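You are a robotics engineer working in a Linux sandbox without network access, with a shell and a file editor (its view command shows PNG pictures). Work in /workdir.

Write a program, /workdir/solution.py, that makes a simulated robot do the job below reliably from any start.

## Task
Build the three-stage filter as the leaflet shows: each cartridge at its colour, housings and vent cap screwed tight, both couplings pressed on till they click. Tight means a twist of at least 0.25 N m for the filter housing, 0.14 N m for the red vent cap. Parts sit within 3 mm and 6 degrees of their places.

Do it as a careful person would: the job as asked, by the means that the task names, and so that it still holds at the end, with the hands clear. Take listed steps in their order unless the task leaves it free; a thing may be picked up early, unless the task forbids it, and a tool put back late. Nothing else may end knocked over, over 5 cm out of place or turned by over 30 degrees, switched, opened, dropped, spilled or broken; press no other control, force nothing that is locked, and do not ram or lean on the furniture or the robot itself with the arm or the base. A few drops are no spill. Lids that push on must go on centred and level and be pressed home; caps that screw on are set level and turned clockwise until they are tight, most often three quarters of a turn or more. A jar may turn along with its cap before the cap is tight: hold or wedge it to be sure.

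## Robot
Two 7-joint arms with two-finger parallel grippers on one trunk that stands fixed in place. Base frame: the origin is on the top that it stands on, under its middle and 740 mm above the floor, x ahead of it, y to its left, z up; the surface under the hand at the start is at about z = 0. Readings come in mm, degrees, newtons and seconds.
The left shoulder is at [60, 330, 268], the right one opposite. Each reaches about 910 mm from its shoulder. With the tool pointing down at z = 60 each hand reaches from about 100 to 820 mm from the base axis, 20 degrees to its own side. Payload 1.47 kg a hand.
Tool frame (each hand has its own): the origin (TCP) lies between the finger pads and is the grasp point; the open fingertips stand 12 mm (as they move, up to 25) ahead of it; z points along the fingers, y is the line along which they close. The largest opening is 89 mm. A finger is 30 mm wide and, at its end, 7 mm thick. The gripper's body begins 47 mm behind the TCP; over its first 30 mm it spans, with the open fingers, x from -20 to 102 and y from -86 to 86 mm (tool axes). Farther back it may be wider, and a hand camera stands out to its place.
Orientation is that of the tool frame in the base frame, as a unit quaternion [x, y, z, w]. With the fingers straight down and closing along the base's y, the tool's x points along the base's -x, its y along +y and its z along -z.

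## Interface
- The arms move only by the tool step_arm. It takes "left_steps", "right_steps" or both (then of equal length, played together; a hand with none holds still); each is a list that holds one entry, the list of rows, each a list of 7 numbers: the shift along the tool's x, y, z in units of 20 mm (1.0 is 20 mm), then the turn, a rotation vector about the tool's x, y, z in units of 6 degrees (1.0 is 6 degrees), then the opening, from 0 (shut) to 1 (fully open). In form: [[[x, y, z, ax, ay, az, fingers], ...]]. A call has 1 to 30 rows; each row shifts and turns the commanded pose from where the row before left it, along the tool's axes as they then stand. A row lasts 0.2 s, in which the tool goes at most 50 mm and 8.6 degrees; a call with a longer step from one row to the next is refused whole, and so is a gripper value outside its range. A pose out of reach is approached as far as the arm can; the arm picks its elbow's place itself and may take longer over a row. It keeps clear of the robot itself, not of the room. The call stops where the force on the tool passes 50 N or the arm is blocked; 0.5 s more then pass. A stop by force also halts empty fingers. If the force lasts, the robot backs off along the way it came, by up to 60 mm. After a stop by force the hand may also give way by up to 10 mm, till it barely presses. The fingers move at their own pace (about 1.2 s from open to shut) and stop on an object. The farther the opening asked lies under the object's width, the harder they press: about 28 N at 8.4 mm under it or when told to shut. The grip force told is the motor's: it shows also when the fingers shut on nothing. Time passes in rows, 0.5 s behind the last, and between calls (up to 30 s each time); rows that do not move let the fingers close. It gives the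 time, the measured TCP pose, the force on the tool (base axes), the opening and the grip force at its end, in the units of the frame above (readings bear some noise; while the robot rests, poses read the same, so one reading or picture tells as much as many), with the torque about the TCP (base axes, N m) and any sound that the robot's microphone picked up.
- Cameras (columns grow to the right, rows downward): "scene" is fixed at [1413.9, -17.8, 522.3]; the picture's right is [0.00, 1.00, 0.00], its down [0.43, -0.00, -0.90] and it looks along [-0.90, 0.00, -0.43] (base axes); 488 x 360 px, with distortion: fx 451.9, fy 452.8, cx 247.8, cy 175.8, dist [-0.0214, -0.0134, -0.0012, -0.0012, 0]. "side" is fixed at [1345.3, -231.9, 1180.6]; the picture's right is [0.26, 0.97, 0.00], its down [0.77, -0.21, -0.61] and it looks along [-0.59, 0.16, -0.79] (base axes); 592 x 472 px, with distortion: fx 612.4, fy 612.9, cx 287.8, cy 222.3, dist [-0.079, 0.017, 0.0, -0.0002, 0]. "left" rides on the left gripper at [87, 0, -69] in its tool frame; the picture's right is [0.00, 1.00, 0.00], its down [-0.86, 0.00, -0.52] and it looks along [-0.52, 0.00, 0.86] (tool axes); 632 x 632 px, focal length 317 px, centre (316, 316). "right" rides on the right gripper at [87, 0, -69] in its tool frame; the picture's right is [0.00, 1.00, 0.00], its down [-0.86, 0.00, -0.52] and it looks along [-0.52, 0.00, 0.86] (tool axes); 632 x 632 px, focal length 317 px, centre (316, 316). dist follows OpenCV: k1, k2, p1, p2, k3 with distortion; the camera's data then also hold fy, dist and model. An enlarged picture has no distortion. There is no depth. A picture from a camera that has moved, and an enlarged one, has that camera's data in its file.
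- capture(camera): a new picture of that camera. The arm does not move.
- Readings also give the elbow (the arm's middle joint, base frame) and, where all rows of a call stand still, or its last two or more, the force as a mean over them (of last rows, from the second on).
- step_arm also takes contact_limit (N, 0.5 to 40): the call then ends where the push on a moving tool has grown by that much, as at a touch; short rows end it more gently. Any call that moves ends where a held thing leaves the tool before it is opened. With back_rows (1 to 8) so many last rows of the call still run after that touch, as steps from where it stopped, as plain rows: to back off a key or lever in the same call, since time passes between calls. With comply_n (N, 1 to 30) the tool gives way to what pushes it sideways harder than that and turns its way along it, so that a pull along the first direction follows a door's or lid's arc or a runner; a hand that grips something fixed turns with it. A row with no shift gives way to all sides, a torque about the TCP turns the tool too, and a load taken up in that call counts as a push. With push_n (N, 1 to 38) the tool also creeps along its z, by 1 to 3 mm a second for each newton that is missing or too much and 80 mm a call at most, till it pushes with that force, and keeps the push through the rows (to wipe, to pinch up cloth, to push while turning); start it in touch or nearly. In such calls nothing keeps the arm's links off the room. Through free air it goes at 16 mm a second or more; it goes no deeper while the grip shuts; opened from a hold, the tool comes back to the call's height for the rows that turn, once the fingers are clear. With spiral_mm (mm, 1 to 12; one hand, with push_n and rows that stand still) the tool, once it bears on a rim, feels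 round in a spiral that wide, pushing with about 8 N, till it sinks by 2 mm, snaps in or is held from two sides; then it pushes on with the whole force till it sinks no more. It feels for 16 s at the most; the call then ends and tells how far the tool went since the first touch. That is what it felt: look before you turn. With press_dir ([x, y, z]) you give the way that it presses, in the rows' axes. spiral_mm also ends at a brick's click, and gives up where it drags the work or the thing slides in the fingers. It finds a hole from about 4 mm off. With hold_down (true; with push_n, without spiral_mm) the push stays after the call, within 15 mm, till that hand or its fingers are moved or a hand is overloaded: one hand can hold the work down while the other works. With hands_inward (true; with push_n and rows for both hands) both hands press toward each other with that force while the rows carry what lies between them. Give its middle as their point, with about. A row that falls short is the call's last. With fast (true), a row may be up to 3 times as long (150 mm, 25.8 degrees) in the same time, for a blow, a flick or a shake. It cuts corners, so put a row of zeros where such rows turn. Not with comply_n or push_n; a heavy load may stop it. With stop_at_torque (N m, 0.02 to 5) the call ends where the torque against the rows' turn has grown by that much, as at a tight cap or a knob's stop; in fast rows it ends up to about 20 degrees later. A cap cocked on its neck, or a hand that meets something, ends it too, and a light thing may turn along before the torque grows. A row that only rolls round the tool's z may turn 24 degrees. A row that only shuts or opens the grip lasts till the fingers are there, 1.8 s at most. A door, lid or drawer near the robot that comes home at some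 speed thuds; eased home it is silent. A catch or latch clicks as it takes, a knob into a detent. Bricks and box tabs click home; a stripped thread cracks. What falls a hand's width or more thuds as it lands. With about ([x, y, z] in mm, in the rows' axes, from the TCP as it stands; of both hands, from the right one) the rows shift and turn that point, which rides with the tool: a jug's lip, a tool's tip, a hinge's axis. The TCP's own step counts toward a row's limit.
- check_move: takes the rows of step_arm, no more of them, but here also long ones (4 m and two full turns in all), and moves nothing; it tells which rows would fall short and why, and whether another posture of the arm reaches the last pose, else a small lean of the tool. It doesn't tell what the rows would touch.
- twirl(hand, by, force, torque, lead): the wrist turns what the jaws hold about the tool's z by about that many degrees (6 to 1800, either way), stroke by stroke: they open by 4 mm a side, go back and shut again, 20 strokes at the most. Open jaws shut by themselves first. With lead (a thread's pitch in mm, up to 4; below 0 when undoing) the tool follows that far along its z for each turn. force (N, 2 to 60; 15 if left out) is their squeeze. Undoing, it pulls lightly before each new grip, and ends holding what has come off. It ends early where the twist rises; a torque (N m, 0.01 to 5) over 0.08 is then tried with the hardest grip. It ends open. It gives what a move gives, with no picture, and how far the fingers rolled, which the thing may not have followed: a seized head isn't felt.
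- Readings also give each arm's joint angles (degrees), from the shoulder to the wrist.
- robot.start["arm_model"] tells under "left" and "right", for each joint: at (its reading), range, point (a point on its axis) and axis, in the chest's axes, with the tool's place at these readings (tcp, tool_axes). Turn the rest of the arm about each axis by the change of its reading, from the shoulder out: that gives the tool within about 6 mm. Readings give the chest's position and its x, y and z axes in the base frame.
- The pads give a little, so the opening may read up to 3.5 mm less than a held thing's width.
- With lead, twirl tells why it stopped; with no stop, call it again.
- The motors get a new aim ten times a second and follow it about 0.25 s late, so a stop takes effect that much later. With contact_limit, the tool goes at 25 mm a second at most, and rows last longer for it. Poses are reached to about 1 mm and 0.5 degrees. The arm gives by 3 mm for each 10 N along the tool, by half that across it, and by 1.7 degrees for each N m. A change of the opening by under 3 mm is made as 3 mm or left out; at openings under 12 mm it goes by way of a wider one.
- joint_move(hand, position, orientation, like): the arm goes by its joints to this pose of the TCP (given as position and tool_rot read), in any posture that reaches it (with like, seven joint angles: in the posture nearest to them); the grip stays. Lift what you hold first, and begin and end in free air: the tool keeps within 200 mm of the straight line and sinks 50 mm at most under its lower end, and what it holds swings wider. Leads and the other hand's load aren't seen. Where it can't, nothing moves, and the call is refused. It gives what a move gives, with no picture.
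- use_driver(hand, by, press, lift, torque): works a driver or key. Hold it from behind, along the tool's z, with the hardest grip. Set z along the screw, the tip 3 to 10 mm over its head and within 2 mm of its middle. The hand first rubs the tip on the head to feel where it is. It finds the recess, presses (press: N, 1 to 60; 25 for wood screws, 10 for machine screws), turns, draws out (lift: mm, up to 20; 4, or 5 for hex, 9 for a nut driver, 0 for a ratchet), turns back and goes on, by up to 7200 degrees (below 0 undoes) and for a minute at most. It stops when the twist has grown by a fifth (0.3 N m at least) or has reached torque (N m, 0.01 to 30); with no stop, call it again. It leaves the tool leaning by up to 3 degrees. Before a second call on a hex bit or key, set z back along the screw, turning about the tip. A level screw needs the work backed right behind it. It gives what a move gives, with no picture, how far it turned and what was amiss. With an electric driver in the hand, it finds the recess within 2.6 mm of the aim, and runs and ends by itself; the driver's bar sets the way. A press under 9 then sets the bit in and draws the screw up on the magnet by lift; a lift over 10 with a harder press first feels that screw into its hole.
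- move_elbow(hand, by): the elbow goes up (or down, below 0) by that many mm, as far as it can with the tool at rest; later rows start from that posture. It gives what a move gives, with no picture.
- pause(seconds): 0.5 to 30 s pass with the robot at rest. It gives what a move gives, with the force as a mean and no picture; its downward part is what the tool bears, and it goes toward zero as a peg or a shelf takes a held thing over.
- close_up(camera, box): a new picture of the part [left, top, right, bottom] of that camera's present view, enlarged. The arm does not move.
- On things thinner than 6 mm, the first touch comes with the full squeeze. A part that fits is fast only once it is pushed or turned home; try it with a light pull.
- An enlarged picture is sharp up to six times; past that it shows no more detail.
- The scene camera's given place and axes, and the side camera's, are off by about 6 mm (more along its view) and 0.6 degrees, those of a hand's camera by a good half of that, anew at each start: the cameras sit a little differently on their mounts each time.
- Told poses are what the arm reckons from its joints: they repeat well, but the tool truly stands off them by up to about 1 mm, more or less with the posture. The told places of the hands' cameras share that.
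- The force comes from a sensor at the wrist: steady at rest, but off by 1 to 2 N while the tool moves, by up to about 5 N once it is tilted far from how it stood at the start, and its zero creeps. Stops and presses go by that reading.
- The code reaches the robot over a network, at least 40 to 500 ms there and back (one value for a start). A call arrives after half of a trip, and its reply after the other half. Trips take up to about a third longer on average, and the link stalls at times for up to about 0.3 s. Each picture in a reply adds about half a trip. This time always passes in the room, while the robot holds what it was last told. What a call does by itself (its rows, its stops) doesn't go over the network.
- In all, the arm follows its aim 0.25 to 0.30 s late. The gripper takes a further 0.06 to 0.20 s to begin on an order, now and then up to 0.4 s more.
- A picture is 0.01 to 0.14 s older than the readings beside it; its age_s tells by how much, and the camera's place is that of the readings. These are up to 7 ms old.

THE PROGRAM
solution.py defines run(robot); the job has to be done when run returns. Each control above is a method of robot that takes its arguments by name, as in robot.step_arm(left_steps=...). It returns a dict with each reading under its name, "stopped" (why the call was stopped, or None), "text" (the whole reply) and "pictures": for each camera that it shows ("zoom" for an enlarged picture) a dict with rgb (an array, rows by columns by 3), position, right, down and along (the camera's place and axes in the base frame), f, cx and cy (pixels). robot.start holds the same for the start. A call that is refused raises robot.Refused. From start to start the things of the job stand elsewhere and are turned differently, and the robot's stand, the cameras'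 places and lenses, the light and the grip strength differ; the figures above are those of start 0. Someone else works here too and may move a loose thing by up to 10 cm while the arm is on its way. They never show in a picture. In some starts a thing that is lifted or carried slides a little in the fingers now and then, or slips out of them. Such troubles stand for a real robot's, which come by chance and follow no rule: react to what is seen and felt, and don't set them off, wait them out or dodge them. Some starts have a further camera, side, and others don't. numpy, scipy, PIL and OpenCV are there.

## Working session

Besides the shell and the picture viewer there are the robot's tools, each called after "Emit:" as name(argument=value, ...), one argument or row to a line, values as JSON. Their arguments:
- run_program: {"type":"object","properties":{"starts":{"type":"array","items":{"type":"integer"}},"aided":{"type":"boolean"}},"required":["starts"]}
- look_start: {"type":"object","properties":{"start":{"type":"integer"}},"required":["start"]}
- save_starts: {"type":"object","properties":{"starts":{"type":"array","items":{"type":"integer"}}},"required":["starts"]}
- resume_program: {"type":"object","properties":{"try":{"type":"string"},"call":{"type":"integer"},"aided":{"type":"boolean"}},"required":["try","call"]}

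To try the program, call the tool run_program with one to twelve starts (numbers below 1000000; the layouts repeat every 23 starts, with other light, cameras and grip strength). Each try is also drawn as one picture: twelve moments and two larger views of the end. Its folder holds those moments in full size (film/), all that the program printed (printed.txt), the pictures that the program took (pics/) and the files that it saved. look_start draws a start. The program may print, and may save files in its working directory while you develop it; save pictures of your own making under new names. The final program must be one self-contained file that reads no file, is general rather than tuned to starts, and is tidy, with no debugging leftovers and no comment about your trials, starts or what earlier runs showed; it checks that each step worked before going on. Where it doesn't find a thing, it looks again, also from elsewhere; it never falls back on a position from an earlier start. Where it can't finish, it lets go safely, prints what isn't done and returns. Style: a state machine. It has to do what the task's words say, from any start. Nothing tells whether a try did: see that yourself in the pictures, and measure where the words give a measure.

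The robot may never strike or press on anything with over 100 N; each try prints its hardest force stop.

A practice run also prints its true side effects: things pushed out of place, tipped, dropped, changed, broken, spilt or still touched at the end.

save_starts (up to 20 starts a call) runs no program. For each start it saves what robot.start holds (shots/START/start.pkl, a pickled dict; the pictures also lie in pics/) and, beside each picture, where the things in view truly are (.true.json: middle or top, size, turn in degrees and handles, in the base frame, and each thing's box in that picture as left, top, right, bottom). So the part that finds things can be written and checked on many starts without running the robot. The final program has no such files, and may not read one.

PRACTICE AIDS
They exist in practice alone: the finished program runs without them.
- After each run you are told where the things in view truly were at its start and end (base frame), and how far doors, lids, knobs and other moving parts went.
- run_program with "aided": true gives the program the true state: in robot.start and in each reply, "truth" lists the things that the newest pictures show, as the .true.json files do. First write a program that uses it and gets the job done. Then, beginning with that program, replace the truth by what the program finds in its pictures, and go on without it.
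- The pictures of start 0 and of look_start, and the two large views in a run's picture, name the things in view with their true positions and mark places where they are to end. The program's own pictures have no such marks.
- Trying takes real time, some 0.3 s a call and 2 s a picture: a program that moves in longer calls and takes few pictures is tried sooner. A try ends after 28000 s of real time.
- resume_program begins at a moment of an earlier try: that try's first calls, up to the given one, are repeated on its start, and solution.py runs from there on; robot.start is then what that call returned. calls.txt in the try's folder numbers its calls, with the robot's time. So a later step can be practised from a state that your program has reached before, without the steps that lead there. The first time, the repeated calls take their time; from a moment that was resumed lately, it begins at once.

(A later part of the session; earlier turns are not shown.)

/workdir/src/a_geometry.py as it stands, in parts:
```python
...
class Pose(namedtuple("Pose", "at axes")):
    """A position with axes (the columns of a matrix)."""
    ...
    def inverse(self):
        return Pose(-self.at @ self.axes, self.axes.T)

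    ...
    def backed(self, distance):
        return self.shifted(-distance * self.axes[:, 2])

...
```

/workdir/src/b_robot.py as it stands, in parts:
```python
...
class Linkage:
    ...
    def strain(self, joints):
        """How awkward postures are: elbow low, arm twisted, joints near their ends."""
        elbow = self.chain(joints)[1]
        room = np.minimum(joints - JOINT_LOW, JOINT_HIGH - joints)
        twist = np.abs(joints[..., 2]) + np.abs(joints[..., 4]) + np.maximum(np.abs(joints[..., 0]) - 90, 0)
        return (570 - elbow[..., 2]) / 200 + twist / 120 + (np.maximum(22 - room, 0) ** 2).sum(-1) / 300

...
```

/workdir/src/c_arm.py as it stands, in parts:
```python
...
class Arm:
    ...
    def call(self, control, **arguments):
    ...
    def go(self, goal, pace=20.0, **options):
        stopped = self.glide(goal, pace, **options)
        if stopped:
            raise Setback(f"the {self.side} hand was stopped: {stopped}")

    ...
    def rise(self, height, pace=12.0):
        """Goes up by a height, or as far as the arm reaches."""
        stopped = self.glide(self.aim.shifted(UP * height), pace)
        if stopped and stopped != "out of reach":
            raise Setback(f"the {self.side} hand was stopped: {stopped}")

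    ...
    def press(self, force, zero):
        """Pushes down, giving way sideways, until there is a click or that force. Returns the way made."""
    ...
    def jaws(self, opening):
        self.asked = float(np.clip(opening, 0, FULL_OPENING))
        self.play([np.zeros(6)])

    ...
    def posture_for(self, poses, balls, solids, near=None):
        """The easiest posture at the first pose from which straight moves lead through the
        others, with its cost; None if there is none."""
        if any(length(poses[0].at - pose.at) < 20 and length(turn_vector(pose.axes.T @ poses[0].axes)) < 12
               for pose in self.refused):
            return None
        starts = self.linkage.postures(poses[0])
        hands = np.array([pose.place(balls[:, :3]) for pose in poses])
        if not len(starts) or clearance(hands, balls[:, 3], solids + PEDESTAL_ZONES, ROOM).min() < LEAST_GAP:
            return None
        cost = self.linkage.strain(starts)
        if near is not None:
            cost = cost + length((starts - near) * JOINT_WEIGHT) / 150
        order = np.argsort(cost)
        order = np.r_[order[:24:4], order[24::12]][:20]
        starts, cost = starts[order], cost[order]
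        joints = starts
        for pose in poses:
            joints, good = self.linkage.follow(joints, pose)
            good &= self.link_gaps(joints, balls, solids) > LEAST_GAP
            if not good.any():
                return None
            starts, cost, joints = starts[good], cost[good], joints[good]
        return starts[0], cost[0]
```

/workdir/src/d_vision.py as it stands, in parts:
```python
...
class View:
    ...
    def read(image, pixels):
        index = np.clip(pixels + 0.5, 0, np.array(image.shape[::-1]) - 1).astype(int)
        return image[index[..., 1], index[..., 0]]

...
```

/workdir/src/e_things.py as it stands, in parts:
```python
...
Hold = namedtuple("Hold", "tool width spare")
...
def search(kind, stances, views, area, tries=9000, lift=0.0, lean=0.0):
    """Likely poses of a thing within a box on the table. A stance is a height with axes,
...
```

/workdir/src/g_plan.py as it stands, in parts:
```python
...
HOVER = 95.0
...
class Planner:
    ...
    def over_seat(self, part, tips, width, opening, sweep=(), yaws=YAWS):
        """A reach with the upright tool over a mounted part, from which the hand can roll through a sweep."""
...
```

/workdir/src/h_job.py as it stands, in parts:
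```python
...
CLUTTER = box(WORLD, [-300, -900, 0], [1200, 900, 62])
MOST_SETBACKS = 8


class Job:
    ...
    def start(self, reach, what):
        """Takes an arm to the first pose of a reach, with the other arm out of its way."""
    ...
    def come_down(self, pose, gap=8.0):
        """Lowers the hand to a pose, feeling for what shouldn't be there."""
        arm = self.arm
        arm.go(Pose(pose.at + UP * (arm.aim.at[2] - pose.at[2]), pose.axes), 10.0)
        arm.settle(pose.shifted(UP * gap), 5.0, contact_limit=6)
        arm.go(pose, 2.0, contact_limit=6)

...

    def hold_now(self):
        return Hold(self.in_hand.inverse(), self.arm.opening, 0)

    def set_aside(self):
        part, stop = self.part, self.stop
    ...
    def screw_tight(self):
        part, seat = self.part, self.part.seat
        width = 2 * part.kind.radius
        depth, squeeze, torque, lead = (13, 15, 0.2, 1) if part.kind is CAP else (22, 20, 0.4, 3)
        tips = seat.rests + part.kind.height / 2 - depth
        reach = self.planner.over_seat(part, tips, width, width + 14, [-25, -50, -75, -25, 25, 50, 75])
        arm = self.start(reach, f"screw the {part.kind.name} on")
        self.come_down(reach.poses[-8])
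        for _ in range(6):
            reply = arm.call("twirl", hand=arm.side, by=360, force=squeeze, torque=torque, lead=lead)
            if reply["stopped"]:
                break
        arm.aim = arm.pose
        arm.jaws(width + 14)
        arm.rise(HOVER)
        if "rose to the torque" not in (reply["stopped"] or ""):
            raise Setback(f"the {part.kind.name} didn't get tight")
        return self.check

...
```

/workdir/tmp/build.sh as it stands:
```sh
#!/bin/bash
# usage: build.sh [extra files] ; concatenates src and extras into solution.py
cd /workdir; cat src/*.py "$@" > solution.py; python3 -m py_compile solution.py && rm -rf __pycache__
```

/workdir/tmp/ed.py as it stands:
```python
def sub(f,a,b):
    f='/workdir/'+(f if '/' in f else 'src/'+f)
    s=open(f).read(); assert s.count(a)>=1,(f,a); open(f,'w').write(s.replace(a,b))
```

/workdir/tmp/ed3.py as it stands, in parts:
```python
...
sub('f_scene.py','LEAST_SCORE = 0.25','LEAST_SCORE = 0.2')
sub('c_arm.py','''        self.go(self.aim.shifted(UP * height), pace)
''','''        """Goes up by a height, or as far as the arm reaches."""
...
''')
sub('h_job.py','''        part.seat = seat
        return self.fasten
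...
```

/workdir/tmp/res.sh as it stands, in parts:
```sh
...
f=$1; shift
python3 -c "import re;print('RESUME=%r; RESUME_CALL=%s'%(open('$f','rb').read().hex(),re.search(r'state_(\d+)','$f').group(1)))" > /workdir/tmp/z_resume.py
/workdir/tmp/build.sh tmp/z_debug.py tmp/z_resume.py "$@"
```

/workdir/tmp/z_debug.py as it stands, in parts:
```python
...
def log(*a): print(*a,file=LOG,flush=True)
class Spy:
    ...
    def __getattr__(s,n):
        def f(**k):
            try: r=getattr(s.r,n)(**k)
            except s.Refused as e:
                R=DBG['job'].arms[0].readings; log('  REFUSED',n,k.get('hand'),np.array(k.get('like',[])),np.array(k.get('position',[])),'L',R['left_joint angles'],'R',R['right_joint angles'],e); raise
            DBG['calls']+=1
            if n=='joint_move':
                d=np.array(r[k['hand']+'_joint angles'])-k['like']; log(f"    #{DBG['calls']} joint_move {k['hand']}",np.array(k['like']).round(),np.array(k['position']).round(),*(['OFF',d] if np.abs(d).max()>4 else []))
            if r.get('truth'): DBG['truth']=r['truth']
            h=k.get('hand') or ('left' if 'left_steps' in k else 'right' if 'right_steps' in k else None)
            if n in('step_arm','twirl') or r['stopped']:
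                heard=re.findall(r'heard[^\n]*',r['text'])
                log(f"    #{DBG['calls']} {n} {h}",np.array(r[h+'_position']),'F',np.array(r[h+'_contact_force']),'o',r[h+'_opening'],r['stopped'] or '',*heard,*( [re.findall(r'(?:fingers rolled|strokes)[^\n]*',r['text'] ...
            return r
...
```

```bash
cd /workdir && cat > tmp/tw.py <<'EOF'
import re,glob,sys
rows=[]
for f in sorted(glob.glob('/workdir/runs/0[6-9]*/log.txt')+glob.glob('/workdir/runs/1*/log.txt')):
    L=open(f).read().split('\n'); last=None; cur=None; kind=None
    for l in L:
        if l.startswith('screw_tight'): kind=l.split()[-1]; cur=[]
        elif re.match(r'^[a-z_]+ call',l):
            if cur: rows.append((f.split('/')[3],kind,last0,cur))
            cur=None
        m=re.search(r'joint_move (\w+) \[([^\]]*)\]',l)
        if m: last=(m.group(1),[int(float(x)) for x in m.group(2).split()])
        m=re.search(r"twirl.*rolled: ([\d.]+)', 'strokes: (\d+)'\] j7 ([-\d.]+)",l)
        if m and cur is not None:
            if not cur: last0=last
            cur.append((int(float(m.group(1))),int(m.group(2)),round(float(m.group(3))),'BLOCK' if 'blocked' in l else ''))
rows.sort(key=lambda r:r[2][1][6])
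for r in rows[::int(sys.argv[1]) if len(sys.argv)>1 else 1]: print(r[0],r[1][:3],r[2][0][0],r[2][1],' '.join(f'{a}/{b}/{c}{d}' for a,b,c,d in r[3]))
print(len(rows))
EOF
python3 tmp/tw.py | (head -32; echo ...; tail -22)
```

```text
080_start164 hou l [32, 33, 1, 71, -1, 76, -102] 360/3/-97 360/3/-95 360/3/-94 1/2/-96
066_start108 hou r [33, 21, 1, 89, 0, 70, -101] 360/3/69 360/4/72 360/4/72 2/2/80
086_start189 hou r [36, 14, 0, 99, 0, 67, -99] 360/3/76 360/4/76 360/4/75 0/2/78
070_start130 hou l [23, -34, 0, 147, 0, 67, -97] 360/4/-85 360/4/-85 360/4/-86 1/2/-89
070_start130 hou r [71, -5, -1, 122, 0, 63, -95] 360/3/85 360/3/85 360/3/84 10/2/102
066_start103 hou r [46, 13, -3, 100, 1, 67, -92] 360/3/85 360/4/85 360/4/80 1/2/87
066_start100 hou r [13, -29, 1, 143, 1, 65, -91] 360/3/75 360/4/75 360/4/79 31/2/57
066_start100 hou r [30, -37, 0, 149, 0, 68, -90] 360/3/72 360/4/74 314/5/72
062_start72 hou r [31, 30, 0, 76, 0, 74, -89] 360/3/84 360/3/87 360/3/88 1/2/89
066_start96 hou r [32, 30, -1, 75, 0, 74, -89] 360/3/84 360/3/87 360/3/89 10/2/103
086_start189 hou r [31, 30, 0, 76, 0, 74, -89] 360/3/85 360/3/87 360/3/88 14/2/104
086_start190 hou r [31, 30, 0, 75, 0, 75, -89] 360/3/84 360/3/87 360/3/88 11/2/104
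086_start191 hou l [32, 18, -1, 94, 0, 69, -89] 360/3/-84 100/2/-175BLOCK
070_start111 hou r [20, -19, -1, 136, 0, 63, -86] 360/3/89 360/3/89 360/3/89 1/2/96
066_start95 hou r [36, 14, 0, 98, 0, 67, -84] 360/3/93 360/3/96 360/3/97 1/2/101
070_start118 hou r [36, 14, 0, 99, 0, 67, -84] 360/3/94 360/3/94 317/4/38
079_start164 hou r [36, 14, 0, 99, 0, 67, -84] 360/3/94 360/3/95 360/3/96 1/2/99
086_start190 hou l [36, 17, 2, 95, -1, 68, -82] 360/3/-78 360/3/-77 360/4/-74 0/2/-76
066_start108 hou r [33, 7, 7, 108, -1, 65, -80] 360/3/99 360/3/100 360/3/101 1/2/104
079_start149 hou l [44, -10, 0, 127, 0, 63, -76] 360/3/-77 360/3/-76 360/3/-77 40/2/-76
086_start185 hou r [41, 13, 3, 100, -1, 67, -76] 360/3/101 360/3/103 360/3/104 1/2/108
086_start184 hou l [25, -3, 15, 120, 1, 63, -66] 360/4/-64 360/4/-64 360/4/-64 30/2/-38
066_start107 cap r [70, -13, 2, 144, 0, 49, -64] 360/3/115 360/3/115 314/4/47
079_start153 cap r [69, -12, 2, 144, 1, 49, -64] 360/3/115 360/3/114 314/4/46
066_start103 hou l [44, -10, 0, 127, 0, 63, -61] 360/4/-62 360/4/-62 316/5/-2
070_start141 hou l [50, 4, -6, 111, 1, 64, -61] 360/4/-60 360/4/-58 360/4/-58 1/2/-63
079_start141 hou l [47, 4, -3, 112, 0, 64, -61] 360/4/-59 360/4/-59 360/4/-59 1/2/-66
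079_start158 hou l [43, -10, 1, 127, 0, 63, -61] 360/4/-62 360/4/-62 360/4/-63 10/2/-79
086_start189 hou l [48, 3, -4, 112, 0, 64, -61] 360/4/-58 360/4/-57 359/4/3 1/2/0
086_start190 hou l [46, 3, -2, 112, 0, 64, -61] 360/4/-59 360/4/-59 321/5/1
086_start191 hou l [44, -10, 0, 127, 0, 63, -61] 360/4/-61 360/4/-61 360/4/-61 1/2/-66
086_start193 hou l [44, -10, 0, 127, 0, 63, -61] 360/4/-62 360/4/-62 316/5/-4
...
```

```bash
cd /workdir && python3 tmp/tw.py 6
```

```text
080_start164 hou l [32, 33, 1, 71, -1, 76, -102] 360/3/-97 360/3/-95 360/3/-94 1/2/-96
066_start100 hou r [13, -29, 1, 143, 1, 65, -91] 360/3/75 360/4/75 360/4/79 31/2/57
086_start191 hou l [32, 18, -1, 94, 0, 69, -89] 360/3/-84 100/2/-175BLOCK
066_start108 hou r [33, 7, 7, 108, -1, 65, -80] 360/3/99 360/3/100 360/3/101 1/2/104
066_start103 hou l [44, -10, 0, 127, 0, 63, -61] 360/4/-62 360/4/-62 316/5/-2
086_start191 hou l [44, -10, 0, 127, 0, 63, -61] 360/4/-61 360/4/-61 360/4/-61 1/2/-66
070_start111 cap r [18, -3, -6, 134, 0, 49, -33] 360/3/145 360/3/146 360/3/145 1/2/-26
086_start191 hou l [32, 18, -1, 94, 0, 69, -14] 360/4/-12 254/4/-43
086_start191 cap l [27, 31, -1, 87, 1, 62, -4] 360/3/-167 360/3/-166 309/4/-107
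070_start118 cap r [29, 51, 1, 55, -1, 75, 0] 360/4/2 360/4/3 350/5/2
079_start134 hou r [20, -19, -1, 136, 0, 63, 4] 360/4/3 360/4/2 360/4/2 11/2/20
079_start134 hou r [31, -26, 1, 141, 0, 65, 17] 360/3/175 360/3/175 360/3/175 1/2/13
079_start158 hou r [41, 13, 3, 101, -1, 67, 29] 360/4/31 360/4/32 360/4/32 1/2/37
086_start191 hou l [29, 3, 7, 113, 0, 64, 52] 360/3/-125 360/3/-125 360/3/-124 0/2/-129
066_start96 hou l [48, 3, -4, 112, 0, 64, 59] 360/3/-120 360/3/-118 360/3/-118 1/2/-120
079_start164 hou r [73, 1, -31, 115, 1, 64, 87] 360/3/87 360/3/88 360/3/89 0/2/92
95
```

```bash
cd /workdir && cat > solution.py <<'EOF'
import numpy as np
def run(robot):
    def show(tag, r):
        print(tag, 't', r['t'], np.round(r['left_joint angles']).tolist(), np.round(r['left_elbow']).tolist(), r['left_position'], r['left_opening'], r['stopped'], [l for l in r['text'].split('\n') if 'rolled' in l or 'strokes' in l])
    def roll(by):
        n = int(abs(by) // 20) + 1
        return robot.step_arm(left_steps=[[[0, 0, 0, 0, 0, by / n / 6, 70 / 89]] * n])
    show('start', robot.start)
    for by in (60, 60, 90, 120):
        r = robot.twirl(hand='left', by=by, force=20, torque=0.4, lead=3)
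        show(f'twirl {by}', r)
    j7 = r['left_joint angles'][6]
    show('roll', roll(j7 - 60))
    for by in (120, 120, 180):
        r = robot.twirl(hand='left', by=by, force=20, torque=0.4, lead=3)
        show(f'twirl {by}', r)
        j7 = r['left_joint angles'][6]
        show('roll', roll(j7 - 60))
    print(r['text'])
EOF
```

```text
(no output)
```

Emit:
resume_program(
  try="086_start191",
  call=569,
  aided=true,
)

```text
start 191: the program ran to its end; ended at 1433 s after 11 calls; force stops 0; side effects: none; picture: runs/087_start191/film.png
truly, at the start (base frame, mm): red seal ring middle [364.0, -90.0, 21.0], turned -3.0 degrees; white sediment cartridge middle [117.0, -115.0, 42.0], turned 8.0 degrees; red seal ring middle [449.0, -94.0, 21.0], turned -3.0 degrees; black carbon cartridge middle [265.0, -65.0, 42.0], turned 179.0 degrees; red seal ring middle [533.0, -98.0, 21.0], turned -3.0 degrees; orange ceramic cartridge middle [219.0, -125.0, 42.0], turned 73.0 degrees; filter housing middle [736.0, 115.0, 29.0], turned -81.0 degrees; filter housing middle [722.0, -143.0, 29.0], turned 97.0 degrees; filter housing middle [654.0, -38.0, 29.0], turned 28.0 degrees; blue hose coupling middle [162.0, 86.0, 13.0], turned -84.0 degrees; green hose coupling middle [194.0, 160.0, 24.0], turned 19.0 degrees; red vent cap middle [569.0, -186.0, 10.0], turned 166.0 degrees; filter leaflet middle [426.0, 344.0, 133.0], turned 1.0 degrees; seal board middle [449.0, -94.0, 11.0], turned -3.0 degrees
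truly, at the end (base frame, mm): red seal ring middle [360.0, 40.0, 37.0], turned 92.0 degrees; white sediment cartridge middle [360.0, 40.0, 93.0], turned 129.0 degrees; red seal ring middle [540.0, 40.0, 37.0], turned -98.0 degrees; black carbon cartridge middle [450.0, 40.0, 93.0], turned 178.0 degrees; red seal ring middle [450.0, 40.0, 37.0], turned 62.0 degrees; orange ceramic cartridge middle [541.0, 40.0, 93.0], turned 72.0 degrees; filter housing middle [540.0, 40.0, 99.0], turned 20.0 degrees; filter housing middle [360.0, 40.0, 96.0], turned -152.0 degrees; filter housing middle [450.0, 40.0, 96.0], turned -127.0 degrees; blue hose coupling middle [162.0, 86.0, 13.0], turned -84.0 degrees; green hose coupling middle [194.0, 160.0, 24.0], turned 19.0 degrees; red vent cap middle [607.0, 60.0, 56.0], turned 139.0 degrees; seal board middle [449.0, -94.0, 11.0], turned -3.0 degrees; filter leaflet middle [427.0, 339.0, 133.0], turned 1.0 degrees
, 0.0, 58.0, -89.0] [192.0, 250.0, 522.0] [540.0, 38.3, 160.6] 71.3 None []
twirl 60 t 1337.6 [17.0, 22.0, 16.0, 101.0, -7.0, 58.0, -144.0] [203.0, 271.0, 522.0] [538.8, 39.1, 161.0] 70.1 None ['fingers rolled: 60.0', 'strokes: 1']
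twirl 60 t 1361.2 [-26.0, 57.0, 83.0, 96.0, -58.0, 82.0, -114.0] [306.0, 391.0, 424.0] [539.6, 38.8, 164.8] 69.6 None ['fingers rolled: 60.0', 'strokes: 3']
twirl 90 t 1375.4 [-26.0, 53.0, 80.0, 97.0, -55.0, 79.0, -146.0] [299.0, 387.0, 436.0] [539.9, 39.1, 164.0] 70.3 None ['fingers rolled: 90.0', 'strokes: 2']
twirl 120 t 1397.3 [-24.0, 46.0, 74.0, 98.0, -47.0, 73.0, -149.0] [281.0, 374.0, 462.0] [539.2, 39.7, 164.4] 70.8 None ['fingers rolled: 120.0', 'strokes: 2']
roll t 1400.2 [-1.0, 25.0, 38.0, 101.0, -18.0, 60.0, 43.0] [221.0, 300.0, 517.0] [538.8, 39.5, 164.1] 70.8 None []
twirl 120 t 1408.5 [-7.0, 27.0, 45.0, 101.0, -23.0, 61.0, -74.0] [230.0, 313.0, 511.0] [539.3, 39.2, 163.3] 70.1 None ['fingers rolled: 120.0', 'strokes: 2']
roll t 1410.7 [13.0, 22.0, 22.0, 101.0, -10.0, 59.0, 52.0] [207.0, 277.0, 522.0] [539.4, 39.3, 163.7] 70.1 None []
twirl 120 t 1419.0 [3.0, 24.0, 34.0, 101.0, -16.0, 59.0, -64.0] [217.0, 294.0, 518.0] [539.8, 39.8, 163.0] 70.1 None ['fingers rolled: 120.0', 'strokes: 2']
roll t 1421.1 [19.0, 21.0, 14.0, 102.0, -7.0, 58.0, 54.0] [199.0, 268.0, 524.0] [539.4, 39.9, 162.7] 70.1 None []
twirl 180 t 1430.1 [-1.0, 25.0, 38.0, 101.0, -18.0, 60.0, -119.0] [222.0, 300.0, 516.0] [539.3, 39.1, 161.7] 70.8 None ['fingers rolled: 180.0', 'strokes: 2']
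roll t 1432.6 [23.0, 21.0, 10.0, 101.0, -5.0, 58.0, 52.0] [197.0, 262.0, 523.0] [539.7, 39.4, 162.0] 70.8 None []
t: 1430.1
left_position: [539.3, 39.1, 161.7]
left_tool_rot: [-0.154, 0.988, 0.002, 0.007]
left_contact_force: [-1.2, -0.2, 0.1]
left_mean force: [-1.6, 0.03, 0.03]
left_torque: [0.04, -0.19, 0.01]
left_opening: 70.8
left_gripper_force: 0.1
left_joint angles: [-0.8, 25.0, 37.6, 101.1, -18.3, 59.6, -118.8]
left_elbow: [222.1, 300.0, 515.9]
right_position: [382.5, -330.1, 767.5]
right_tool_rot: [0.907, -0.001, 0.422, -0.001]
right_contact_force: [-0.2, 0.1, -0.9]
right_mean force: [-0.25, 0.2, -0.85]
right_torque: [-0.07, -0.11, -0.07]
right_opening: 64.3
right_gripper_force: 0.1
right_joint angles: [-0.1, -24.8, 0.0, 64.7, 0.1, 90.2, 0.0]
right_elbow: [-15.3, -330.1, 556.2]
chest position: [0.0, -0.0, 268.0]
chest axes: [[1.0, 0.0, 0.0], [0.0, 1.0, 0.0], [0.0, 0.0, 1.0]]
hardest press of base, trunk or arm so far: 36 N
fingers rolled: 180.0
strokes: 2
```

```bash
cd /workdir && cat > tmp/ed4.py <<'EOF'
import sys; sys.path.insert(0,'/workdir/tmp')
from ed import sub
sub('h_job.py','''        reach = self.planner.over_seat(part, tips, width, width + 14, [-25, -50, -75, -25, 25, 50, 75])
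        arm = self.start(reach, f"screw the {part.kind.name} on")
        self.come_down(reach.poses[-8])
        for _ in range(6):
            reply = arm.call("twirl", hand=arm.side, by=360, force=squeeze, torque=torque, lead=lead)
            if reply["stopped"]:
                break
        arm.aim = arm.pose
        arm.jaws(width + 14)
        arm.rise(HOVER)
        if "rose to the torque" not in (reply["stopped"] or ""):
''','''        sweep = np.arange(25, STROKE + 51, 25)
        reach = self.planner.over_seat(part, tips, width, width + 14, sweep)
        arm = self.start(reach, f"screw the {part.kind.name} on")
        grip = reach.poses[-len(sweep) - 1]
        self.come_down(grip)
        # Single strokes keep the wrist off its limit, where the elbow would swing out.
        for _ in range(20):
            stopped = arm.call("twirl", hand=arm.side, by=STROKE, force=squeeze, torque=torque, lead=lead)["stopped"]
            arm.aim = arm.pose
            if stopped:
                break
            arm.go(Pose(arm.aim.at, grip.axes))
        arm.jaws(width + 14)
        arm.rise(HOVER)
        if "rose to the torque" not in (stopped or ""):
''')
sub('h_job.py','MOST_SETBACKS = 8\n','STROKE = 100\nMOST_SETBACKS = 8\n')
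sub('h_job.py','''    def hold_now(self):
        return Hold(self.in_hand.inverse(), self.arm.opening, 0)
''','''    def hold_now(self):
        """The present hold to plan with, less what the fingers may have gone deeper than planned."""
        return Hold(self.in_hand.inverse().backed(2), self.arm.opening, 0)
''')
sub('c_arm.py','''        return starts[0], cost[0]
''','''        cost = cost + np.maximum(self.linkage.strain(joints) - self.linkage.strain(starts), 0)
        return starts[cost.argmin()], cost.min()
''')
EOF
python3 tmp/ed4.py
python3 - <<'EOF'
p='/workdir/tmp/z_debug.py'; s=open(p).read()
s=s.replace("""            if r.get('truth'): DBG['truth']=r['truth']
""","""            if r.get('truth'): DBG['truth']=r['truth']
            hp=re.findall(r'hardest press[^\\n]*',r['text'])
            if hp and hp!=DBG.get('hp'): DBG['hp']=hp; log(f"ARMPRESS #{DBG['calls']} {n} {DBG.get('state')}",hp)
""")
s=s.replace("""'j7',r[h+'_joint angles'][6]]""","""'j7',r[h+'_joint angles'][6],np.round(r[h+'_joint angles'][:6]).tolist()]""")
open(p,'w').write(s)
EOF
cat src/a_geometry.py | sed -n 60,125p; cat tmp/res.sh; ls runs/086_start191/state_*
```

```text
def turn_onto(a, b):
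    """The shortest rotation that takes direction a to direction b."""
    return turn(unit(np.cross(a, b)), angle(a, b))


def turn_vector(matrix):
    return np.degrees(Rotation.from_matrix(matrix).as_rotvec())


def frame(z, y=None):
    """Axes, as columns, with this z and with y as near to the given one as can be."""
    z = unit(np.asarray(z, float))
    if y is None:
        y = [0, 1, 0] if abs(z[2]) > 0.7 else np.cross(UP, z)
    x = unit(np.cross(y, z))
    return np.stack([x, np.cross(z, x), z], -1)


def grid(*ranges):
    """All combinations of the values, one to a row."""
    return np.stack(np.meshgrid(*ranges, indexing="ij"), -1).reshape(-1, len(ranges))


class Pose(namedtuple("Pose", "at axes")):
    """A position with axes (the columns of a matrix)."""

    def place(self, points):
        return self.at + np.asarray(points) @ self.axes.T

    def local(self, points):
        return (points - self.at) @ self.axes

    def then(self, inner):
        return Pose(self.place(inner.at), self.axes @ inner.axes)

    def inverse(self):
        return Pose(-self.at @ self.axes, self.axes.T)

    def shifted(self, by):
        return Pose(self.at + by, self.axes)

    def backed(self, distance):
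        return self.shifted(-distance * self.axes[:, 2])

    def turned(self, matrix, about):
        return Pose(about + matrix @ (self.at - about), matrix @ self.axes)

    def toward(self, goal, share):
        swing = turn_vector(goal.axes @ self.axes.T)
        return Pose(self.at + share * (goal.at - self.at), turn(swing, share) @ self.axes)


class Solid:
    """A box or a cylinder (along its z), swollen by a skin. Against it, balls count with a share of their radius."""

    def __init__(self, pose, half, is_round=False, skin=0.0, share=1.0):
        self.pose, self.half, self.is_round, self.skin, self.share = pose, np.asarray(half), is_round, skin, share
        self.top = pose.at[2] + np.abs(pose.axes[2]) @ (self.half[[0, 0, 1]] if is_round else self.half) + skin

    def distance(self, points):
        local = np.abs(self.pose.local(points))
        x, y, z = local[..., 0], local[..., 1], local[..., 2]
        if self.is_round:
            x, z = np.hypot(x, y) - self.half[0], z - self.half[1]
            y = np.minimum(x, 0)
#!/bin/bash
# usage: res.sh state.pkl [extras]; builds the debug program that resumes from that state
f=$1; shift
python3 -c "import re;print('RESUME=%r; RESUME_CALL=%s'%(open('$f','rb').read().hex(),re.search(r'state_(\d+)','$f').group(1)))" > /workdir/tmp/z_resume.py
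/workdir/tmp/build.sh tmp/z_debug.py tmp/z_resume.py "$@"
runs/086_start191/state_118.pkl
runs/086_start191/state_164.pkl
runs/086_start191/state_209.pkl
runs/086_start191/state_254.pkl
runs/086_start191/state_267.pkl
runs/086_start191/state_276.pkl
runs/086_start191/state_288.pkl
runs/086_start191/state_324.pkl
runs/086_start191/state_357.pkl
runs/086_start191/state_385.pkl
runs/086_start191/state_402.pkl
runs/086_start191/state_421.pkl
runs/086_start191/state_437.pkl
runs/086_start191/state_487.pkl
runs/086_start191/state_536.pkl
runs/086_start191/state_588.pkl
runs/086_start191/state_605.pkl
runs/086_start191/state_613.pkl
runs/086_start191/state_62.pkl
runs/086_start191/state_620.pkl
runs/086_start191/state_690.pkl
runs/086_start191/state_72.pkl
runs/086_start191/state_783.pkl
```

```bash
cd /workdir && cat src/e_things.py src/f_scene.py
```

```text
# ---------------------------------------------------------------- the things of the job

Hold = namedtuple("Hold", "tool width spare")
Hold.__doc__ = """A way to hold a round part: the tool's pose in the part's frame, coming from its
x side; the width between the fingers; and how much less deep they may reach."""


def across(radius, grips):
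    """Holds across a round part. A grip gives the fingers' angle to its axis (0 is from the upper
    end), where along the axis they cross it, and how far their tips reach past that point."""
    holds = []
    for slant, along, depth in grips:
        z = -turn([0, 1, 0], slant)[:, 2]
        at = along * UP + (depth - fingertip(2 * radius)) * z
        spare = max(depth - 2, 0) * (1 + 0.8 * abs(z[2])) if slant else 0
        holds += [Hold(Pose(at, frame(z, [0, side, 0])), 2 * radius, spare) for side in ((1, -1) if slant else (1,))]
    return holds


def end_to_end(height):
    at = np.array([fingertip(height) - 8, 0, 0])
    return [Hold(Pose(at, frame([-1, 0, 0], side * UP)), height, 3) for side in (1, -1)]


class Kind:
    """A sort of thing. Its figures are what shows in pictures; the key is a colour that marks a
    spot round the anchor. A round part's z runs from its middle to the end that is mounted on top."""

    def __init__(self, name, figures, key, solids=(), anchor=(0, 0, 0), spot=20.0, grain=6.0,
                 radius=0.0, height=0.0, holds=()):
        self.name, self.figures, self.key, self.anchor = name, figures, key, np.array(anchor, float)
        self.spot, self.grain, self.radius, self.height = spot, grain, radius, height
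        self.solids = solids or [post(radius, -height / 2, height / 2)]
        self.holds = holds

    def balls(self):
        """A round part as balls in its own frame."""
        rim = self.radius * heading(np.arange(0, 360, 30))
        levels = np.linspace(-self.height / 2, self.height / 2, int(self.height / 20) + 2)
        return np.array([[x, y, z, 0] for x, y, _ in rim for z in levels])


def post(radius, low, high, spot=(0, 0)):
    return cylinder([*spot, low], [*spot, high], radius)


def rectangle(x, y_low, z_low, y_high, z_high):
    return [[-x, y_low, z_low], [x, y_low, z_low], [x, y_high, z_high], [-x, y_high, z_high]]


OPEN = (False, False)
VENT = (157.0, 20.0)
NIPPLES = {"blue": (-200.0, -12.0), "green": (200.0, -12.0)}
BOSSES = {"white": (-90.0, 0.0), "black": (0.0, 0.0), "orange": (90.0, 0.0)}
BOSS_TOP = 52.0
PEGS = [(-85.0, 0.0), (0.0, 0.0), (85.0, 0.0)]
PEG_TOP = 22.0

FITTINGS = [Band("red", 36, 46, 7.75, offset=VENT), Band("brass", 46, 55, 2.75, offset=VENT)] + [
    band for colour, spot in NIPPLES.items()
    for band in (Band(colour, 36, 38.5, 12.75, offset=spot), Band("brass", 38.5, 55, 5.75, offset=spot))]
MANIFOLD = Kind(
    "manifold", [Face("light", rectangle(223, -37, 35, 37, 35), UP)] + FITTINGS, "inlet",
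    [box(WORLD, [-225, -39, 0], [225, 39, 36]), box(WORLD, [-248, -12, 0], [248, 12, 9]), post(7.75, 36, 55, VENT)]
    + [solid for spot in BOSSES.values() for solid in (post(22.3, 36, BOSS_TOP, spot), post(5.75, 52, 75, spot))]
    + [solid for spot in NIPPLES.values() for solid in (post(12.75, 36, 38.5, spot), post(5.75, 36, 56, spot))],
    anchor=(*NIPPLES["blue"], 42), spot=14, grain=8)
LEAFLET = Kind(
    "leaflet", [Face("paper", rectangle(210, -97, 3, 52, 261), [0, -0.87, 0.5]),
                Face("paper", rectangle(210, -97, 2, 96, 2), [0, 0.87, -0.1])], "paper",
    [box(Pose(np.array([0, -97.0, 0]), turn([-1, 0, 0], 29.7)), [-211, -2, 0], [211, 4, 303]),
     box(WORLD, [-211, -97, 0], [211, 97, 3]), box(WORLD, [-127, 20, 0], [127, 84, 200])], spot=40, grain=12)
BOARD = Kind(
    "seal board", [Face("wood", rectangle(125, -35, 8, 35, 8), UP)], "wood",
    [box(WORLD, [-125, -35, 0], [125, 35, 8])]
    + [solid for spot in PEGS for solid in (post(25, 8, 19, spot), post(18.5, 19, PEG_TOP, spot))],
    anchor=(0, 0, 10), spot=50, grain=8)
RING = Kind("seal ring", [Band("red", -2, 2, 29.1)], "red", spot=55, grain=5, radius=29, height=5)
CAP = Kind(
    "vent cap", [Band("red", -1.1, 9, 12.6)], "red", grain=5, radius=12.5, height=20,
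    holds=across(12.5, [(0, 10, 12), (15, 4, 5), (30, 1, 0), (50, -3, 0), (90, 3, 8), (130, 6, 0)]))
HOUSING = Kind(
    "housing", [Band("blue", -57, -43.2, 28.5, (True, False)), Band("blue", 45.5, 56, 28.7, (False, True))], "blue",
    spot=60, grain=8, radius=28.5, height=114,
    holds=across(28.5, [(0, 57, 21), (45, 20, 14), (30, 32, 14), (60, 12, 14), (75, 5, 14), (90, 0, 14),
                        (105, -6, 14), (120, -12, 14), (135, -20, 14), (150, -32, 14)]))
END_FACES = [Band("light", 41, 42, 17.5, slants=(0, 90)), Band("light", -42, -41, 17.5, slants=(90, 180))]
END_CAPS = [Band("cool", 39, 42, 17.5, slants=(0, 90)), Band("cool", -42, -39, 17.5, slants=(90, 180))]
CARTRIDGES = {
    name: Kind(f"{name} cartridge", [Band(colour, -34, 37, 17, OPEN)] + ends, colour,
               spot=30, radius=17.5, height=84,
               holds=across(17.5, [(0, 42, 28), (15, 25, 12), (30, 18, 10), (45, 10, 10), (60, 8, 10),
                                   (90, 0, 12), (125, -8, 10)]))
    for name, colour, ends in (("orange", "orange", END_FACES), ("black", "dark", END_FACES),
                               ("white", "cream", END_FACES + END_CAPS))
}
COUPLINGS = {
    name: Kind(f"{name} coupling", [Band(name, -23.5, 0, 12.5, slants=(0, 15)),
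                                    Band(name, -23.5, 3, 12.5, (True, False), slants=(15, 45)),
                                    Band(name, -23.5, 0, 12.5, (True, False), slants=(45, 180)),
                                    Band("dark", 6.5, 23.3, 5.4, (False, True), slants=(25, 150))], name,
               [post(12.5, -23.5, 0), post(10.5, 0, 7), post(6, 7, 23.5)],
               anchor=(0, 0, -12), grain=5, radius=12.5, height=47,
               holds=across(12.5, [(0, -1, 15.5), (20, -10, 4), (50, -17, 0), (35, -11, 0), (50, -8, 0),
                                   (70, -12, 4), (90, -12, 8), (110, -12, 4), (130, -7, 0)])
               + end_to_end(47) + across(5.5, [(0, 23.5, 14), (35, 14, 2), (50, 15, 3)]))
    for name in NIPPLES
}

Seat = namedtuple("Seat", "kind spot meets rests ends")
Seat.__doc__ = """A part's place on the manifold, with the heights of the part's middle
where it first meets its seat, where it rests on it, and where it is home."""

ASSEMBLY = [
    [Seat(CAP, VENT, 65, 59, 56)],
    [Seat(RING, spot, 78, 43, 37.2) for spot in BOSSES.values()],
    [Seat(CARTRIDGES[name], spot, 117, 93, 93) for name, spot in BOSSES.items()],
    [Seat(HOUSING, spot, 192, 105, 96) for spot in BOSSES.values()],
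    [Seat(COUPLINGS[name], spot, 79, 74, 62.5) for name, spot in NIPPLES.items()],
]


def search(kind, stances, views, area, tries=9000, lift=0.0, lean=0.0):
    """Likely poses of a thing within a box on the table. A stance is a height with axes,
    which may be off by about the lift and the lean."""
    found, most = [], 4
    xs, ys = (np.arange(-half, half, kind.grain) for half in area.half[:2])
    cells = level(area.pose.place(grid(xs, ys, [0.0])))
    for height, group in itertools.groupby(stances, lambda stance: stance[0]):
        axes = np.array([stance[1] for stance in group])
        anchors = axes @ kind.anchor
        total, seen = 0.0, 0.3
        for view in views:
            pixels, depth = view.project(cells + UP * (height + anchors[0, 2]))
            shown = view.sees(pixels, depth)
            total, seen = total + view.read(view.map(kind.key), pixels) * shown, seen + shown
        plan = (total / seen).reshape(len(xs), len(ys))
        blob = kind.spot / kind.grain / 3
        peaks = cv2.GaussianBlur(plan, (0, 0), blob) - cv2.GaussianBlur(plan, (0, 0), 3 * blob)
        spots = cells[np.argsort(-peaks.ravel())[:min(1500, tries // len(axes))]]
        at = (spots[:, None] - level(anchors) + UP * height).reshape(-1, 3)
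        all_axes = np.tile(axes, (len(spots), 1, 1))
        scores = evidence(kind.figures, at, all_axes, views, 0.8 * kind.grain, 3)
        for _ in range(most):
            best = scores.argmax()
            found.append((scores[best], Pose(at[best], all_axes[best])))
            alike = np.abs(all_axes - all_axes[best]).max((1, 2)) < 0.7
            scores[alike & (length(at - at[best]) < kind.spot)] = -1
    found.sort(key=lambda entry: -entry[0])
    reaches = kind.grain * np.array([2, 1.2, 0.7, 0.4])
    errors = freedom(reaches[0], lift, lean, spin=15)
    return [adjust(kind.figures, pose, views, errors, reaches) for _, pose in found[:2 * most]]


def score(kind, pose, views):
    return np.mean([evidence(kind.figures, pose.at[None], pose.axes[None], views, kind.grain / k, 8) for k in (2, 5)])


def turned_stances(yaws):
    return [(0.0, turn(UP, yaw)) for yaw in yaws]


def resting_stances(kind):
    """The ways in which a round part can rest on the table."""
    lying = [(kind.radius, frame(heading(yaw))) for yaw in range(0, 360, 20)]
    return [(kind.height / 2, np.eye(3))] + lying


def odd_stances(kind):
    """The ways in which a round part can come to rest after a fall, also on and against other things."""
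    def leaning(slopes, step):
        return [turn(heading(yaw), slope) for slope in slopes for yaw in range(0, 360, step)]

    if kind is RING:
        return [(height, axes) for height in (2.5, 12, 22, 32, 42, 54) for axes in [np.eye(3)] + leaning([22], 45)]
    standing = [(floor + kind.height / 2, axes) for floor in (0, 10, 36) for axes in (np.eye(3), turn([180, 0, 0]))]
    return standing + [(floor + kind.radius, axes) for floor in (1, 12, 24, 36) for axes in leaning([65, 90, 115], 30)]


# ---------------------------------------------------------------- the model of the table top

WORK_AREA = box(WORLD, [-200, -680, 0], [1000, 680, 0])
LEAST_SCORE = 0.2
# The manifold is screwed to its table, so its frame fixes the site's obstacles: one overhead, and the hedge.
SITE = [Solid(Pose(np.array([-172.0, 622.0, 705.0]), np.eye(3)), np.zeros(3), skin=50.0),
        box(WORLD, [-1500, 850, -700], [1500, 1500, 600])]
# Margins, each with the share of their radius that the ample balls of an arm count with.
LEAFLET_MARGINS = [(6.0, 1.0), (0.0, 1.0), (0.0, 0.92), (0.0, 0.87), (0.0, 0.82)]


class Thing:
    """One thing on the table. Its pose is None while it isn't known."""

    def __init__(self, kind, margin=(1.0, 1.0)):
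        self.kind, self.margin = kind, margin
        self.seat, self.is_inspected, self.is_home = None, False, False
        self.put(None)

    def put(self, pose):
        self.pose = pose
        self.shape = [solid.moved(pose) for solid in self.kind.solids] if pose else []
        self.keep_off(self.margin)

    def keep_off(self, margin):
        self.margin, self.solids = margin, [solid.moved(WORLD, *margin) for solid in self.shape]


class Scene:
    def __init__(self):
        self.manifold, self.leaflet = Thing(MANIFOLD, (0.0, 1.0)), Thing(LEAFLET, LEAFLET_MARGINS[0])
        self.board = Thing(BOARD)
        kinds = [RING] * 3 + [HOUSING] * 3 + [*CARTRIDGES.values(), CAP, *COUPLINGS.values()]
        self.parts = [Thing(kind) for kind in kinds]
        self.things = [self.manifold, self.leaflet, self.board] + self.parts
        self.stray_kinds = {RING}

    def seat_pose(self, seat, height):
        return Pose(self.manifold.pose.place([*seat.spot, height]), np.eye(3))

    def peg_poses(self):
        """The poses of rings that lie flat round the board's pegs."""
        return [Pose(self.board.pose.place([*peg, PEG_TOP - 0.7]), np.eye(3)) for peg in PEGS if self.board.pose]

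    def is_flat_on_peg(self, ring):
        miss = min(length(ring.pose.at - peg.at) for peg in self.peg_poses())
        return miss < 25 and ring.pose.at[2] < PEG_TOP + 1 and angle(ring.pose.axes[:, 2], UP) < 9

    def rings_on_pegs(self):
        return [part for part in self.parts if part.kind is RING and self.is_flat_on_peg(part)]

    def missing(self):
        return [thing for thing in self.things if not thing.pose]

    def solids(self, *without):
        """The obstacles; among them is a fence against the room, which the cameras don't survey."""
        spots = np.array([thing.pose.at for thing in self.parts if thing.pose] + [np.zeros(3)])
        low, high = np.minimum(spots.min(0) + 150, [60, -330, 0]), np.maximum(spots.max(0) - 150, [0, 330, 0])
        fence = Outside(box(WORLD, [low[0], low[1], -500], [900, high[1], 800]), 345)
        site = [solid.moved(self.manifold.pose) for solid in SITE if self.manifold.pose]
        return [TABLE, fence] + site + MAST + [s for t in self.things if t not in without for s in t.solids]

    def screen(self, views, *without):
        solids = [solid for thing in self.things if thing not in without for solid in thing.shape]
        for view in views:
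            view.hide_behind(solids)

    def usual_poses(self, kind, views, area):
        """Likely poses of a thing that rests as such things do."""
        if kind is MANIFOLD:
            return search(kind, turned_stances(np.arange(0, 360, 2.5)), views, area)
        if kind is LEAFLET:
            stances = turned_stances(bearing(self.manifold.pose.axes[:, 0]) + np.arange(-40, 41, 5))
            return search(kind, stances, views, box(self.manifold.pose, [-250, 110, 0], [250, 400, 0]), 30000)
        if kind is RING:
            return [adjust(kind.figures, pose, views, freedom(shift=4), [6, 3]) for pose in self.peg_poses()]
        stances = turned_stances(np.arange(0, 180, 5)) if kind is BOARD else resting_stances(kind)
        return search(kind, stances, views, area)

    def is_vacant(self, kind, pose):
        """Whether a thing at that pose would keep out of the known things."""
        others = MAST + PEDESTALS + [solid for thing in self.things for solid in thing.shape]
        core = 26 * heading(np.arange(0, 360, 45)) if kind is RING else [solid.pose.at for solid in kind.solids]
        return clearance(pose.place(core)[None], 0.0, others)[0] > (0 if kind is RING else 0.6 * kind.radius)

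    def find(self, thing, views, area=WORK_AREA):
        """Searches the views for a thing, and puts it where it shows best."""
        def best(poses, handicap, so_far):
            rated = [(score(kind, pose, views) - handicap, pose) for pose in poses if self.is_vacant(kind, pose)]
            return max([so_far, *rated], key=lambda entry: entry[0])

        kind = thing.kind
        thing.put(None)
        self.screen(views)
        found = best(self.usual_poses(kind, views, area), 0.0, (LEAST_SCORE, None))
        if kind in self.stray_kinds and found[0] < 0.5:
            found = best(search(kind, odd_stances(kind), views, area, lift=6, lean=12), 0.08, found)
        thing.put(found[1])

    def measure(self, thing, views, errors, reaches=(5, 2.5, 1.2), guesses=()):
        """Corrects a thing's pose, or the best of other guesses, by the views; tells whether they show it there."""
        self.screen(views, thing)
        poses = [adjust(thing.kind.figures, guess, views, errors, reaches) for guess in (thing.pose, *guesses)]
        pose = max(poses, key=lambda pose: score(thing.kind, pose, views))
        is_there = score(thing.kind, pose, views) > LEAST_SCORE
        if is_there:
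            thing.put(pose)
        return is_there

    def measure_slide(self, part, view, slides):
        """Corrects a held part's pose, if the view plainly shows a slide, by the first kind that fits well."""
        self.screen([view], part)
        poses = [part.pose] + [adjust(part.kind.figures, part.pose, [view], errors, reaches)
                               for errors in slides for reaches in ((4, 2, 1.2), (14, 8, 4, 2, 1.2))]
        scores = np.array([score(part.kind, pose, [view]) for pose in poses])
        if scores.max() > max(0.45, scores[0] + 0.15):
            part.put(poses[np.argmax(1.15 * scores + 0.02 > scores.max())])

    def find_missing(self, views):
        for thing in self.missing():
            self.find(thing, views)

    def find_loose_things(self, views):
        """Forgets where the things are that aren't mounted, and searches for them anew."""
        for thing in self.things[1:]:
            if not thing.seat:
                thing.put(None)
                thing.is_inspected = False
        self.find_missing(views)
```

```bash
cd /workdir && tmp/res.sh runs/086_start191/state_536.pkl
```

```text
(no output)
```

Emit:
resume_program(
  try="086_start191",
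  call=536,
  aided=true,
)

```text
start 191: the program ran to its end; ended at 1731 s after 245 calls; force stops 0; side effects: none; picture: runs/088_start191/film.png
truly, at the start (base frame, mm): red seal ring middle [364.0, -90.0, 21.0], turned -3.0 degrees; white sediment cartridge middle [117.0, -115.0, 42.0], turned 8.0 degrees; red seal ring middle [449.0, -94.0, 21.0], turned -3.0 degrees; black carbon cartridge middle [265.0, -65.0, 42.0], turned 179.0 degrees; red seal ring middle [533.0, -98.0, 21.0], turned -3.0 degrees; orange ceramic cartridge middle [219.0, -125.0, 42.0], turned 73.0 degrees; filter housing middle [736.0, 115.0, 29.0], turned -81.0 degrees; filter housing middle [722.0, -143.0, 29.0], turned 97.0 degrees; filter housing middle [654.0, -38.0, 29.0], turned 28.0 degrees; blue hose coupling middle [162.0, 86.0, 13.0], turned -84.0 degrees; green hose coupling middle [194.0, 160.0, 24.0], turned 19.0 degrees; red vent cap middle [569.0, -186.0, 10.0], turned 166.0 degrees; filter leaflet middle [426.0, 344.0, 133.0], turned 1.0 degrees; seal board middle [449.0, -94.0, 11.0], turned -3.0 degrees
truly, at the end (base frame, mm): red seal ring middle [360.0, 40.0, 37.0], turned 92.0 degrees; white sediment cartridge middle [360.0, 40.0, 93.0], turned 129.0 degrees; red seal ring middle [540.0, 40.0, 37.0], turned -98.0 degrees; black carbon cartridge middle [450.0, 40.0, 93.0], turned 178.0 degrees; red seal ring middle [450.0, 40.0, 37.0], turned 62.0 degrees; orange ceramic cartridge middle [541.0, 40.0, 93.0], turned 72.0 degrees; filter housing middle [540.0, 40.0, 96.0], turned 46.0 degrees; filter housing middle [360.0, 40.0, 96.0], turned -152.0 degrees; filter housing middle [450.0, 40.0, 96.0], turned -127.0 degrees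; blue hose coupling middle [250.0, 28.0, 63.0], turned -135.0 degrees; green hose coupling middle [650.0, 28.0, 63.0], turned -168.0 degrees; red vent cap middle [607.0, 60.0, 56.0], turned 139.0 degrees
```

```bash
cd /workdir; ls runs | tail -3; awk '/^screw_tight/,/^check/' runs/088_start191/log.txt | cut -c1-220; grep -c ARMPRESS runs/088_start191/log.txt; grep -E "ARMPRESS|SETBACK" runs/088_start191/log.txt
```

```text
086_start193
087_start191
088_start191
screw_tight call 564 t=1321 cpu=3 wall=938 housing
    #565 joint_move left [ 13.  26.   2.  82.  40.  93. -66.] [522.  35. 273.]
    #566 joint_move left [26. 16. -4. 79. 20. 88. -6.] [528.  43. 348.]
    #567 joint_move left [ 40.  18. -10.  94.   3.  69.  14.] [541.  39. 231.]
    #568 step_arm left [541.4  38.9 231.2] F [-1.4 -0.5 -0.3] o 71.3  
    #570 step_arm left [540.   38.  231.3] F [-1.2 -0.4 -0.1] o 71.3  
    #571 step_arm left [540.   38.7 168.7] F [-1.6 -0.4 -0.2] o 71.3  
    #572 step_arm left [540.2  38.4 160.8] F [-1.2 -0.2 -0.1] o 70.8  
    #573 twirl left [539.7  38.9 160.4] F [-0.8 -0.5  0. ] o 70.3  ['fingers rolled: 100.0', 'strokes: 2'] j7 -80.7 [21.0, 21.0, 12.0, 101.0, -5.0, 58.0] 
    #574 step_arm left [539.5  39.2 160.7] F [-0.9 -0.1  0.2] o 70.3  
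    #575 twirl left [539.8  39.4 160. ] F [-1.1 -0.1 -0.4] o 70.1  ['fingers rolled: 100.0', 'strokes: 2'] j7 -78.3 [16.0, 22.0, 18.0, 102.0, -8.0, 58.0] 
    #576 step_arm left [539.6  39.  160. ] F [-1.3  0.4 -0.2] o 70.1  
    #577 twirl left [539.8  39.  159.3] F [-1.2  0.1 -0.2] o 70.3  ['fingers rolled: 100.0', 'strokes: 2'] j7 -78.3 [15.0, 22.0, 19.0, 101.0, -9.0, 59.0] 
    #578 step_arm left [539.8  39.  159.4] F [-1.3 -0.1 -0.1] o 70.3  
    #579 twirl left [539.6  39.1 158.9] F [-1.5  0.  -0.1] o 69.6  ['fingers rolled: 100.0', 'strokes: 2'] j7 -77.9 [14.0, 22.0, 20.0, 101.0, -8.0, 58.0] 
    #580 step_arm left [539.3  38.6 158.7] F [-1.5  0.1 -0.2] o 69.6  
    #581 twirl left [539.9  39.7 158.2] F [-1.   0.   0.3] o 70.3  ['fingers rolled: 100.0', 'strokes: 2'] j7 -78.0 [13.0, 22.0, 21.0, 102.0, -9.0, 57.0] 
    #582 step_arm left [539.2  38.8 158. ] F [-1.6 -0.3 -0.3] o 70.3  
    #583 twirl left [540.2  39.4 157.5] F [-1.6 -0.1  0. ] o 70.1  ['fingers rolled: 100.0', 'strokes: 2'] j7 -77.6 [12.0, 23.0, 22.0, 101.0, -10.0, 58.0] 
    #584 step_arm left [539.8  38.7 157.2] F [-1.6 -0.1 -0.3] o 70.1  
    #585 twirl left [539.8  39.1 156.7] F [-1.6  0.   0. ] o 70.3  ['fingers rolled: 100.0', 'strokes: 2'] j7 -77.0 [12.0, 22.0, 22.0, 101.0, -10.0, 58.0] 
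    #586 step_arm left [539.8  39.5 156.1] F [-1.5 -0.4 -0.1] o 70.3  
    #587 twirl left [540.   39.3 155.2] F [-1.4 -0.1  0. ] o 70.1  ['fingers rolled: 100.0', 'strokes: 2'] j7 -77.2 [12.0, 23.0, 22.0, 101.0, -10.0, 58.0] 
    #588 step_arm left [539.9  39.4 155.6] F [-1.7  0.3  0.2] o 70.1  
    #589 twirl left [540.2  39.3 154.5] F [-1.8 -0.2  0.1] o 70.3  ['fingers rolled: 100.0', 'strokes: 2'] j7 -76.9 [11.0, 23.0, 23.0, 102.0, -10.0, 57.0] 
    #590 step_arm left [540.4  39.  154.8] F [-1.  -0.3  0. ] o 70.3  
    #591 twirl left [539.3  38.6 154.3] F [-1.3 -0.2 -0.3] o 70.3  ['fingers rolled: 100.0', 'strokes: 2'] j7 -76.7 [11.0, 23.0, 23.0, 101.0, -11.0, 58.0] 
    #592 step_arm left [539.5  38.9 153.9] F [-1.4  0.3  0. ] o 70.3  
    #593 twirl left [539.9  39.2 153.3] F [-1.4 -0.2 -0.2] o 70.1 the twist at the wrist rose to the torque asked for ['fingers rolled: 62.0', 'strokes: 3'] j7 -62.3 [12.0, 23.0, 21.0, 102.0, -9.0, 58.0] 
    #594 step_arm left [539.9  39.2 153.3] F [-2.  -0.3  0. ] o 70.1  
    #595 step_arm left [539.3  39.2 248.1] F [-1.7 -0.2 -0.2] o 70.1  
check call 595 t=1471 cpu=5 wall=1059 housing
0
```

```bash
cd /workdir && tmp/build.sh tmp/z_debug.py
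```

```text
(no output)
```

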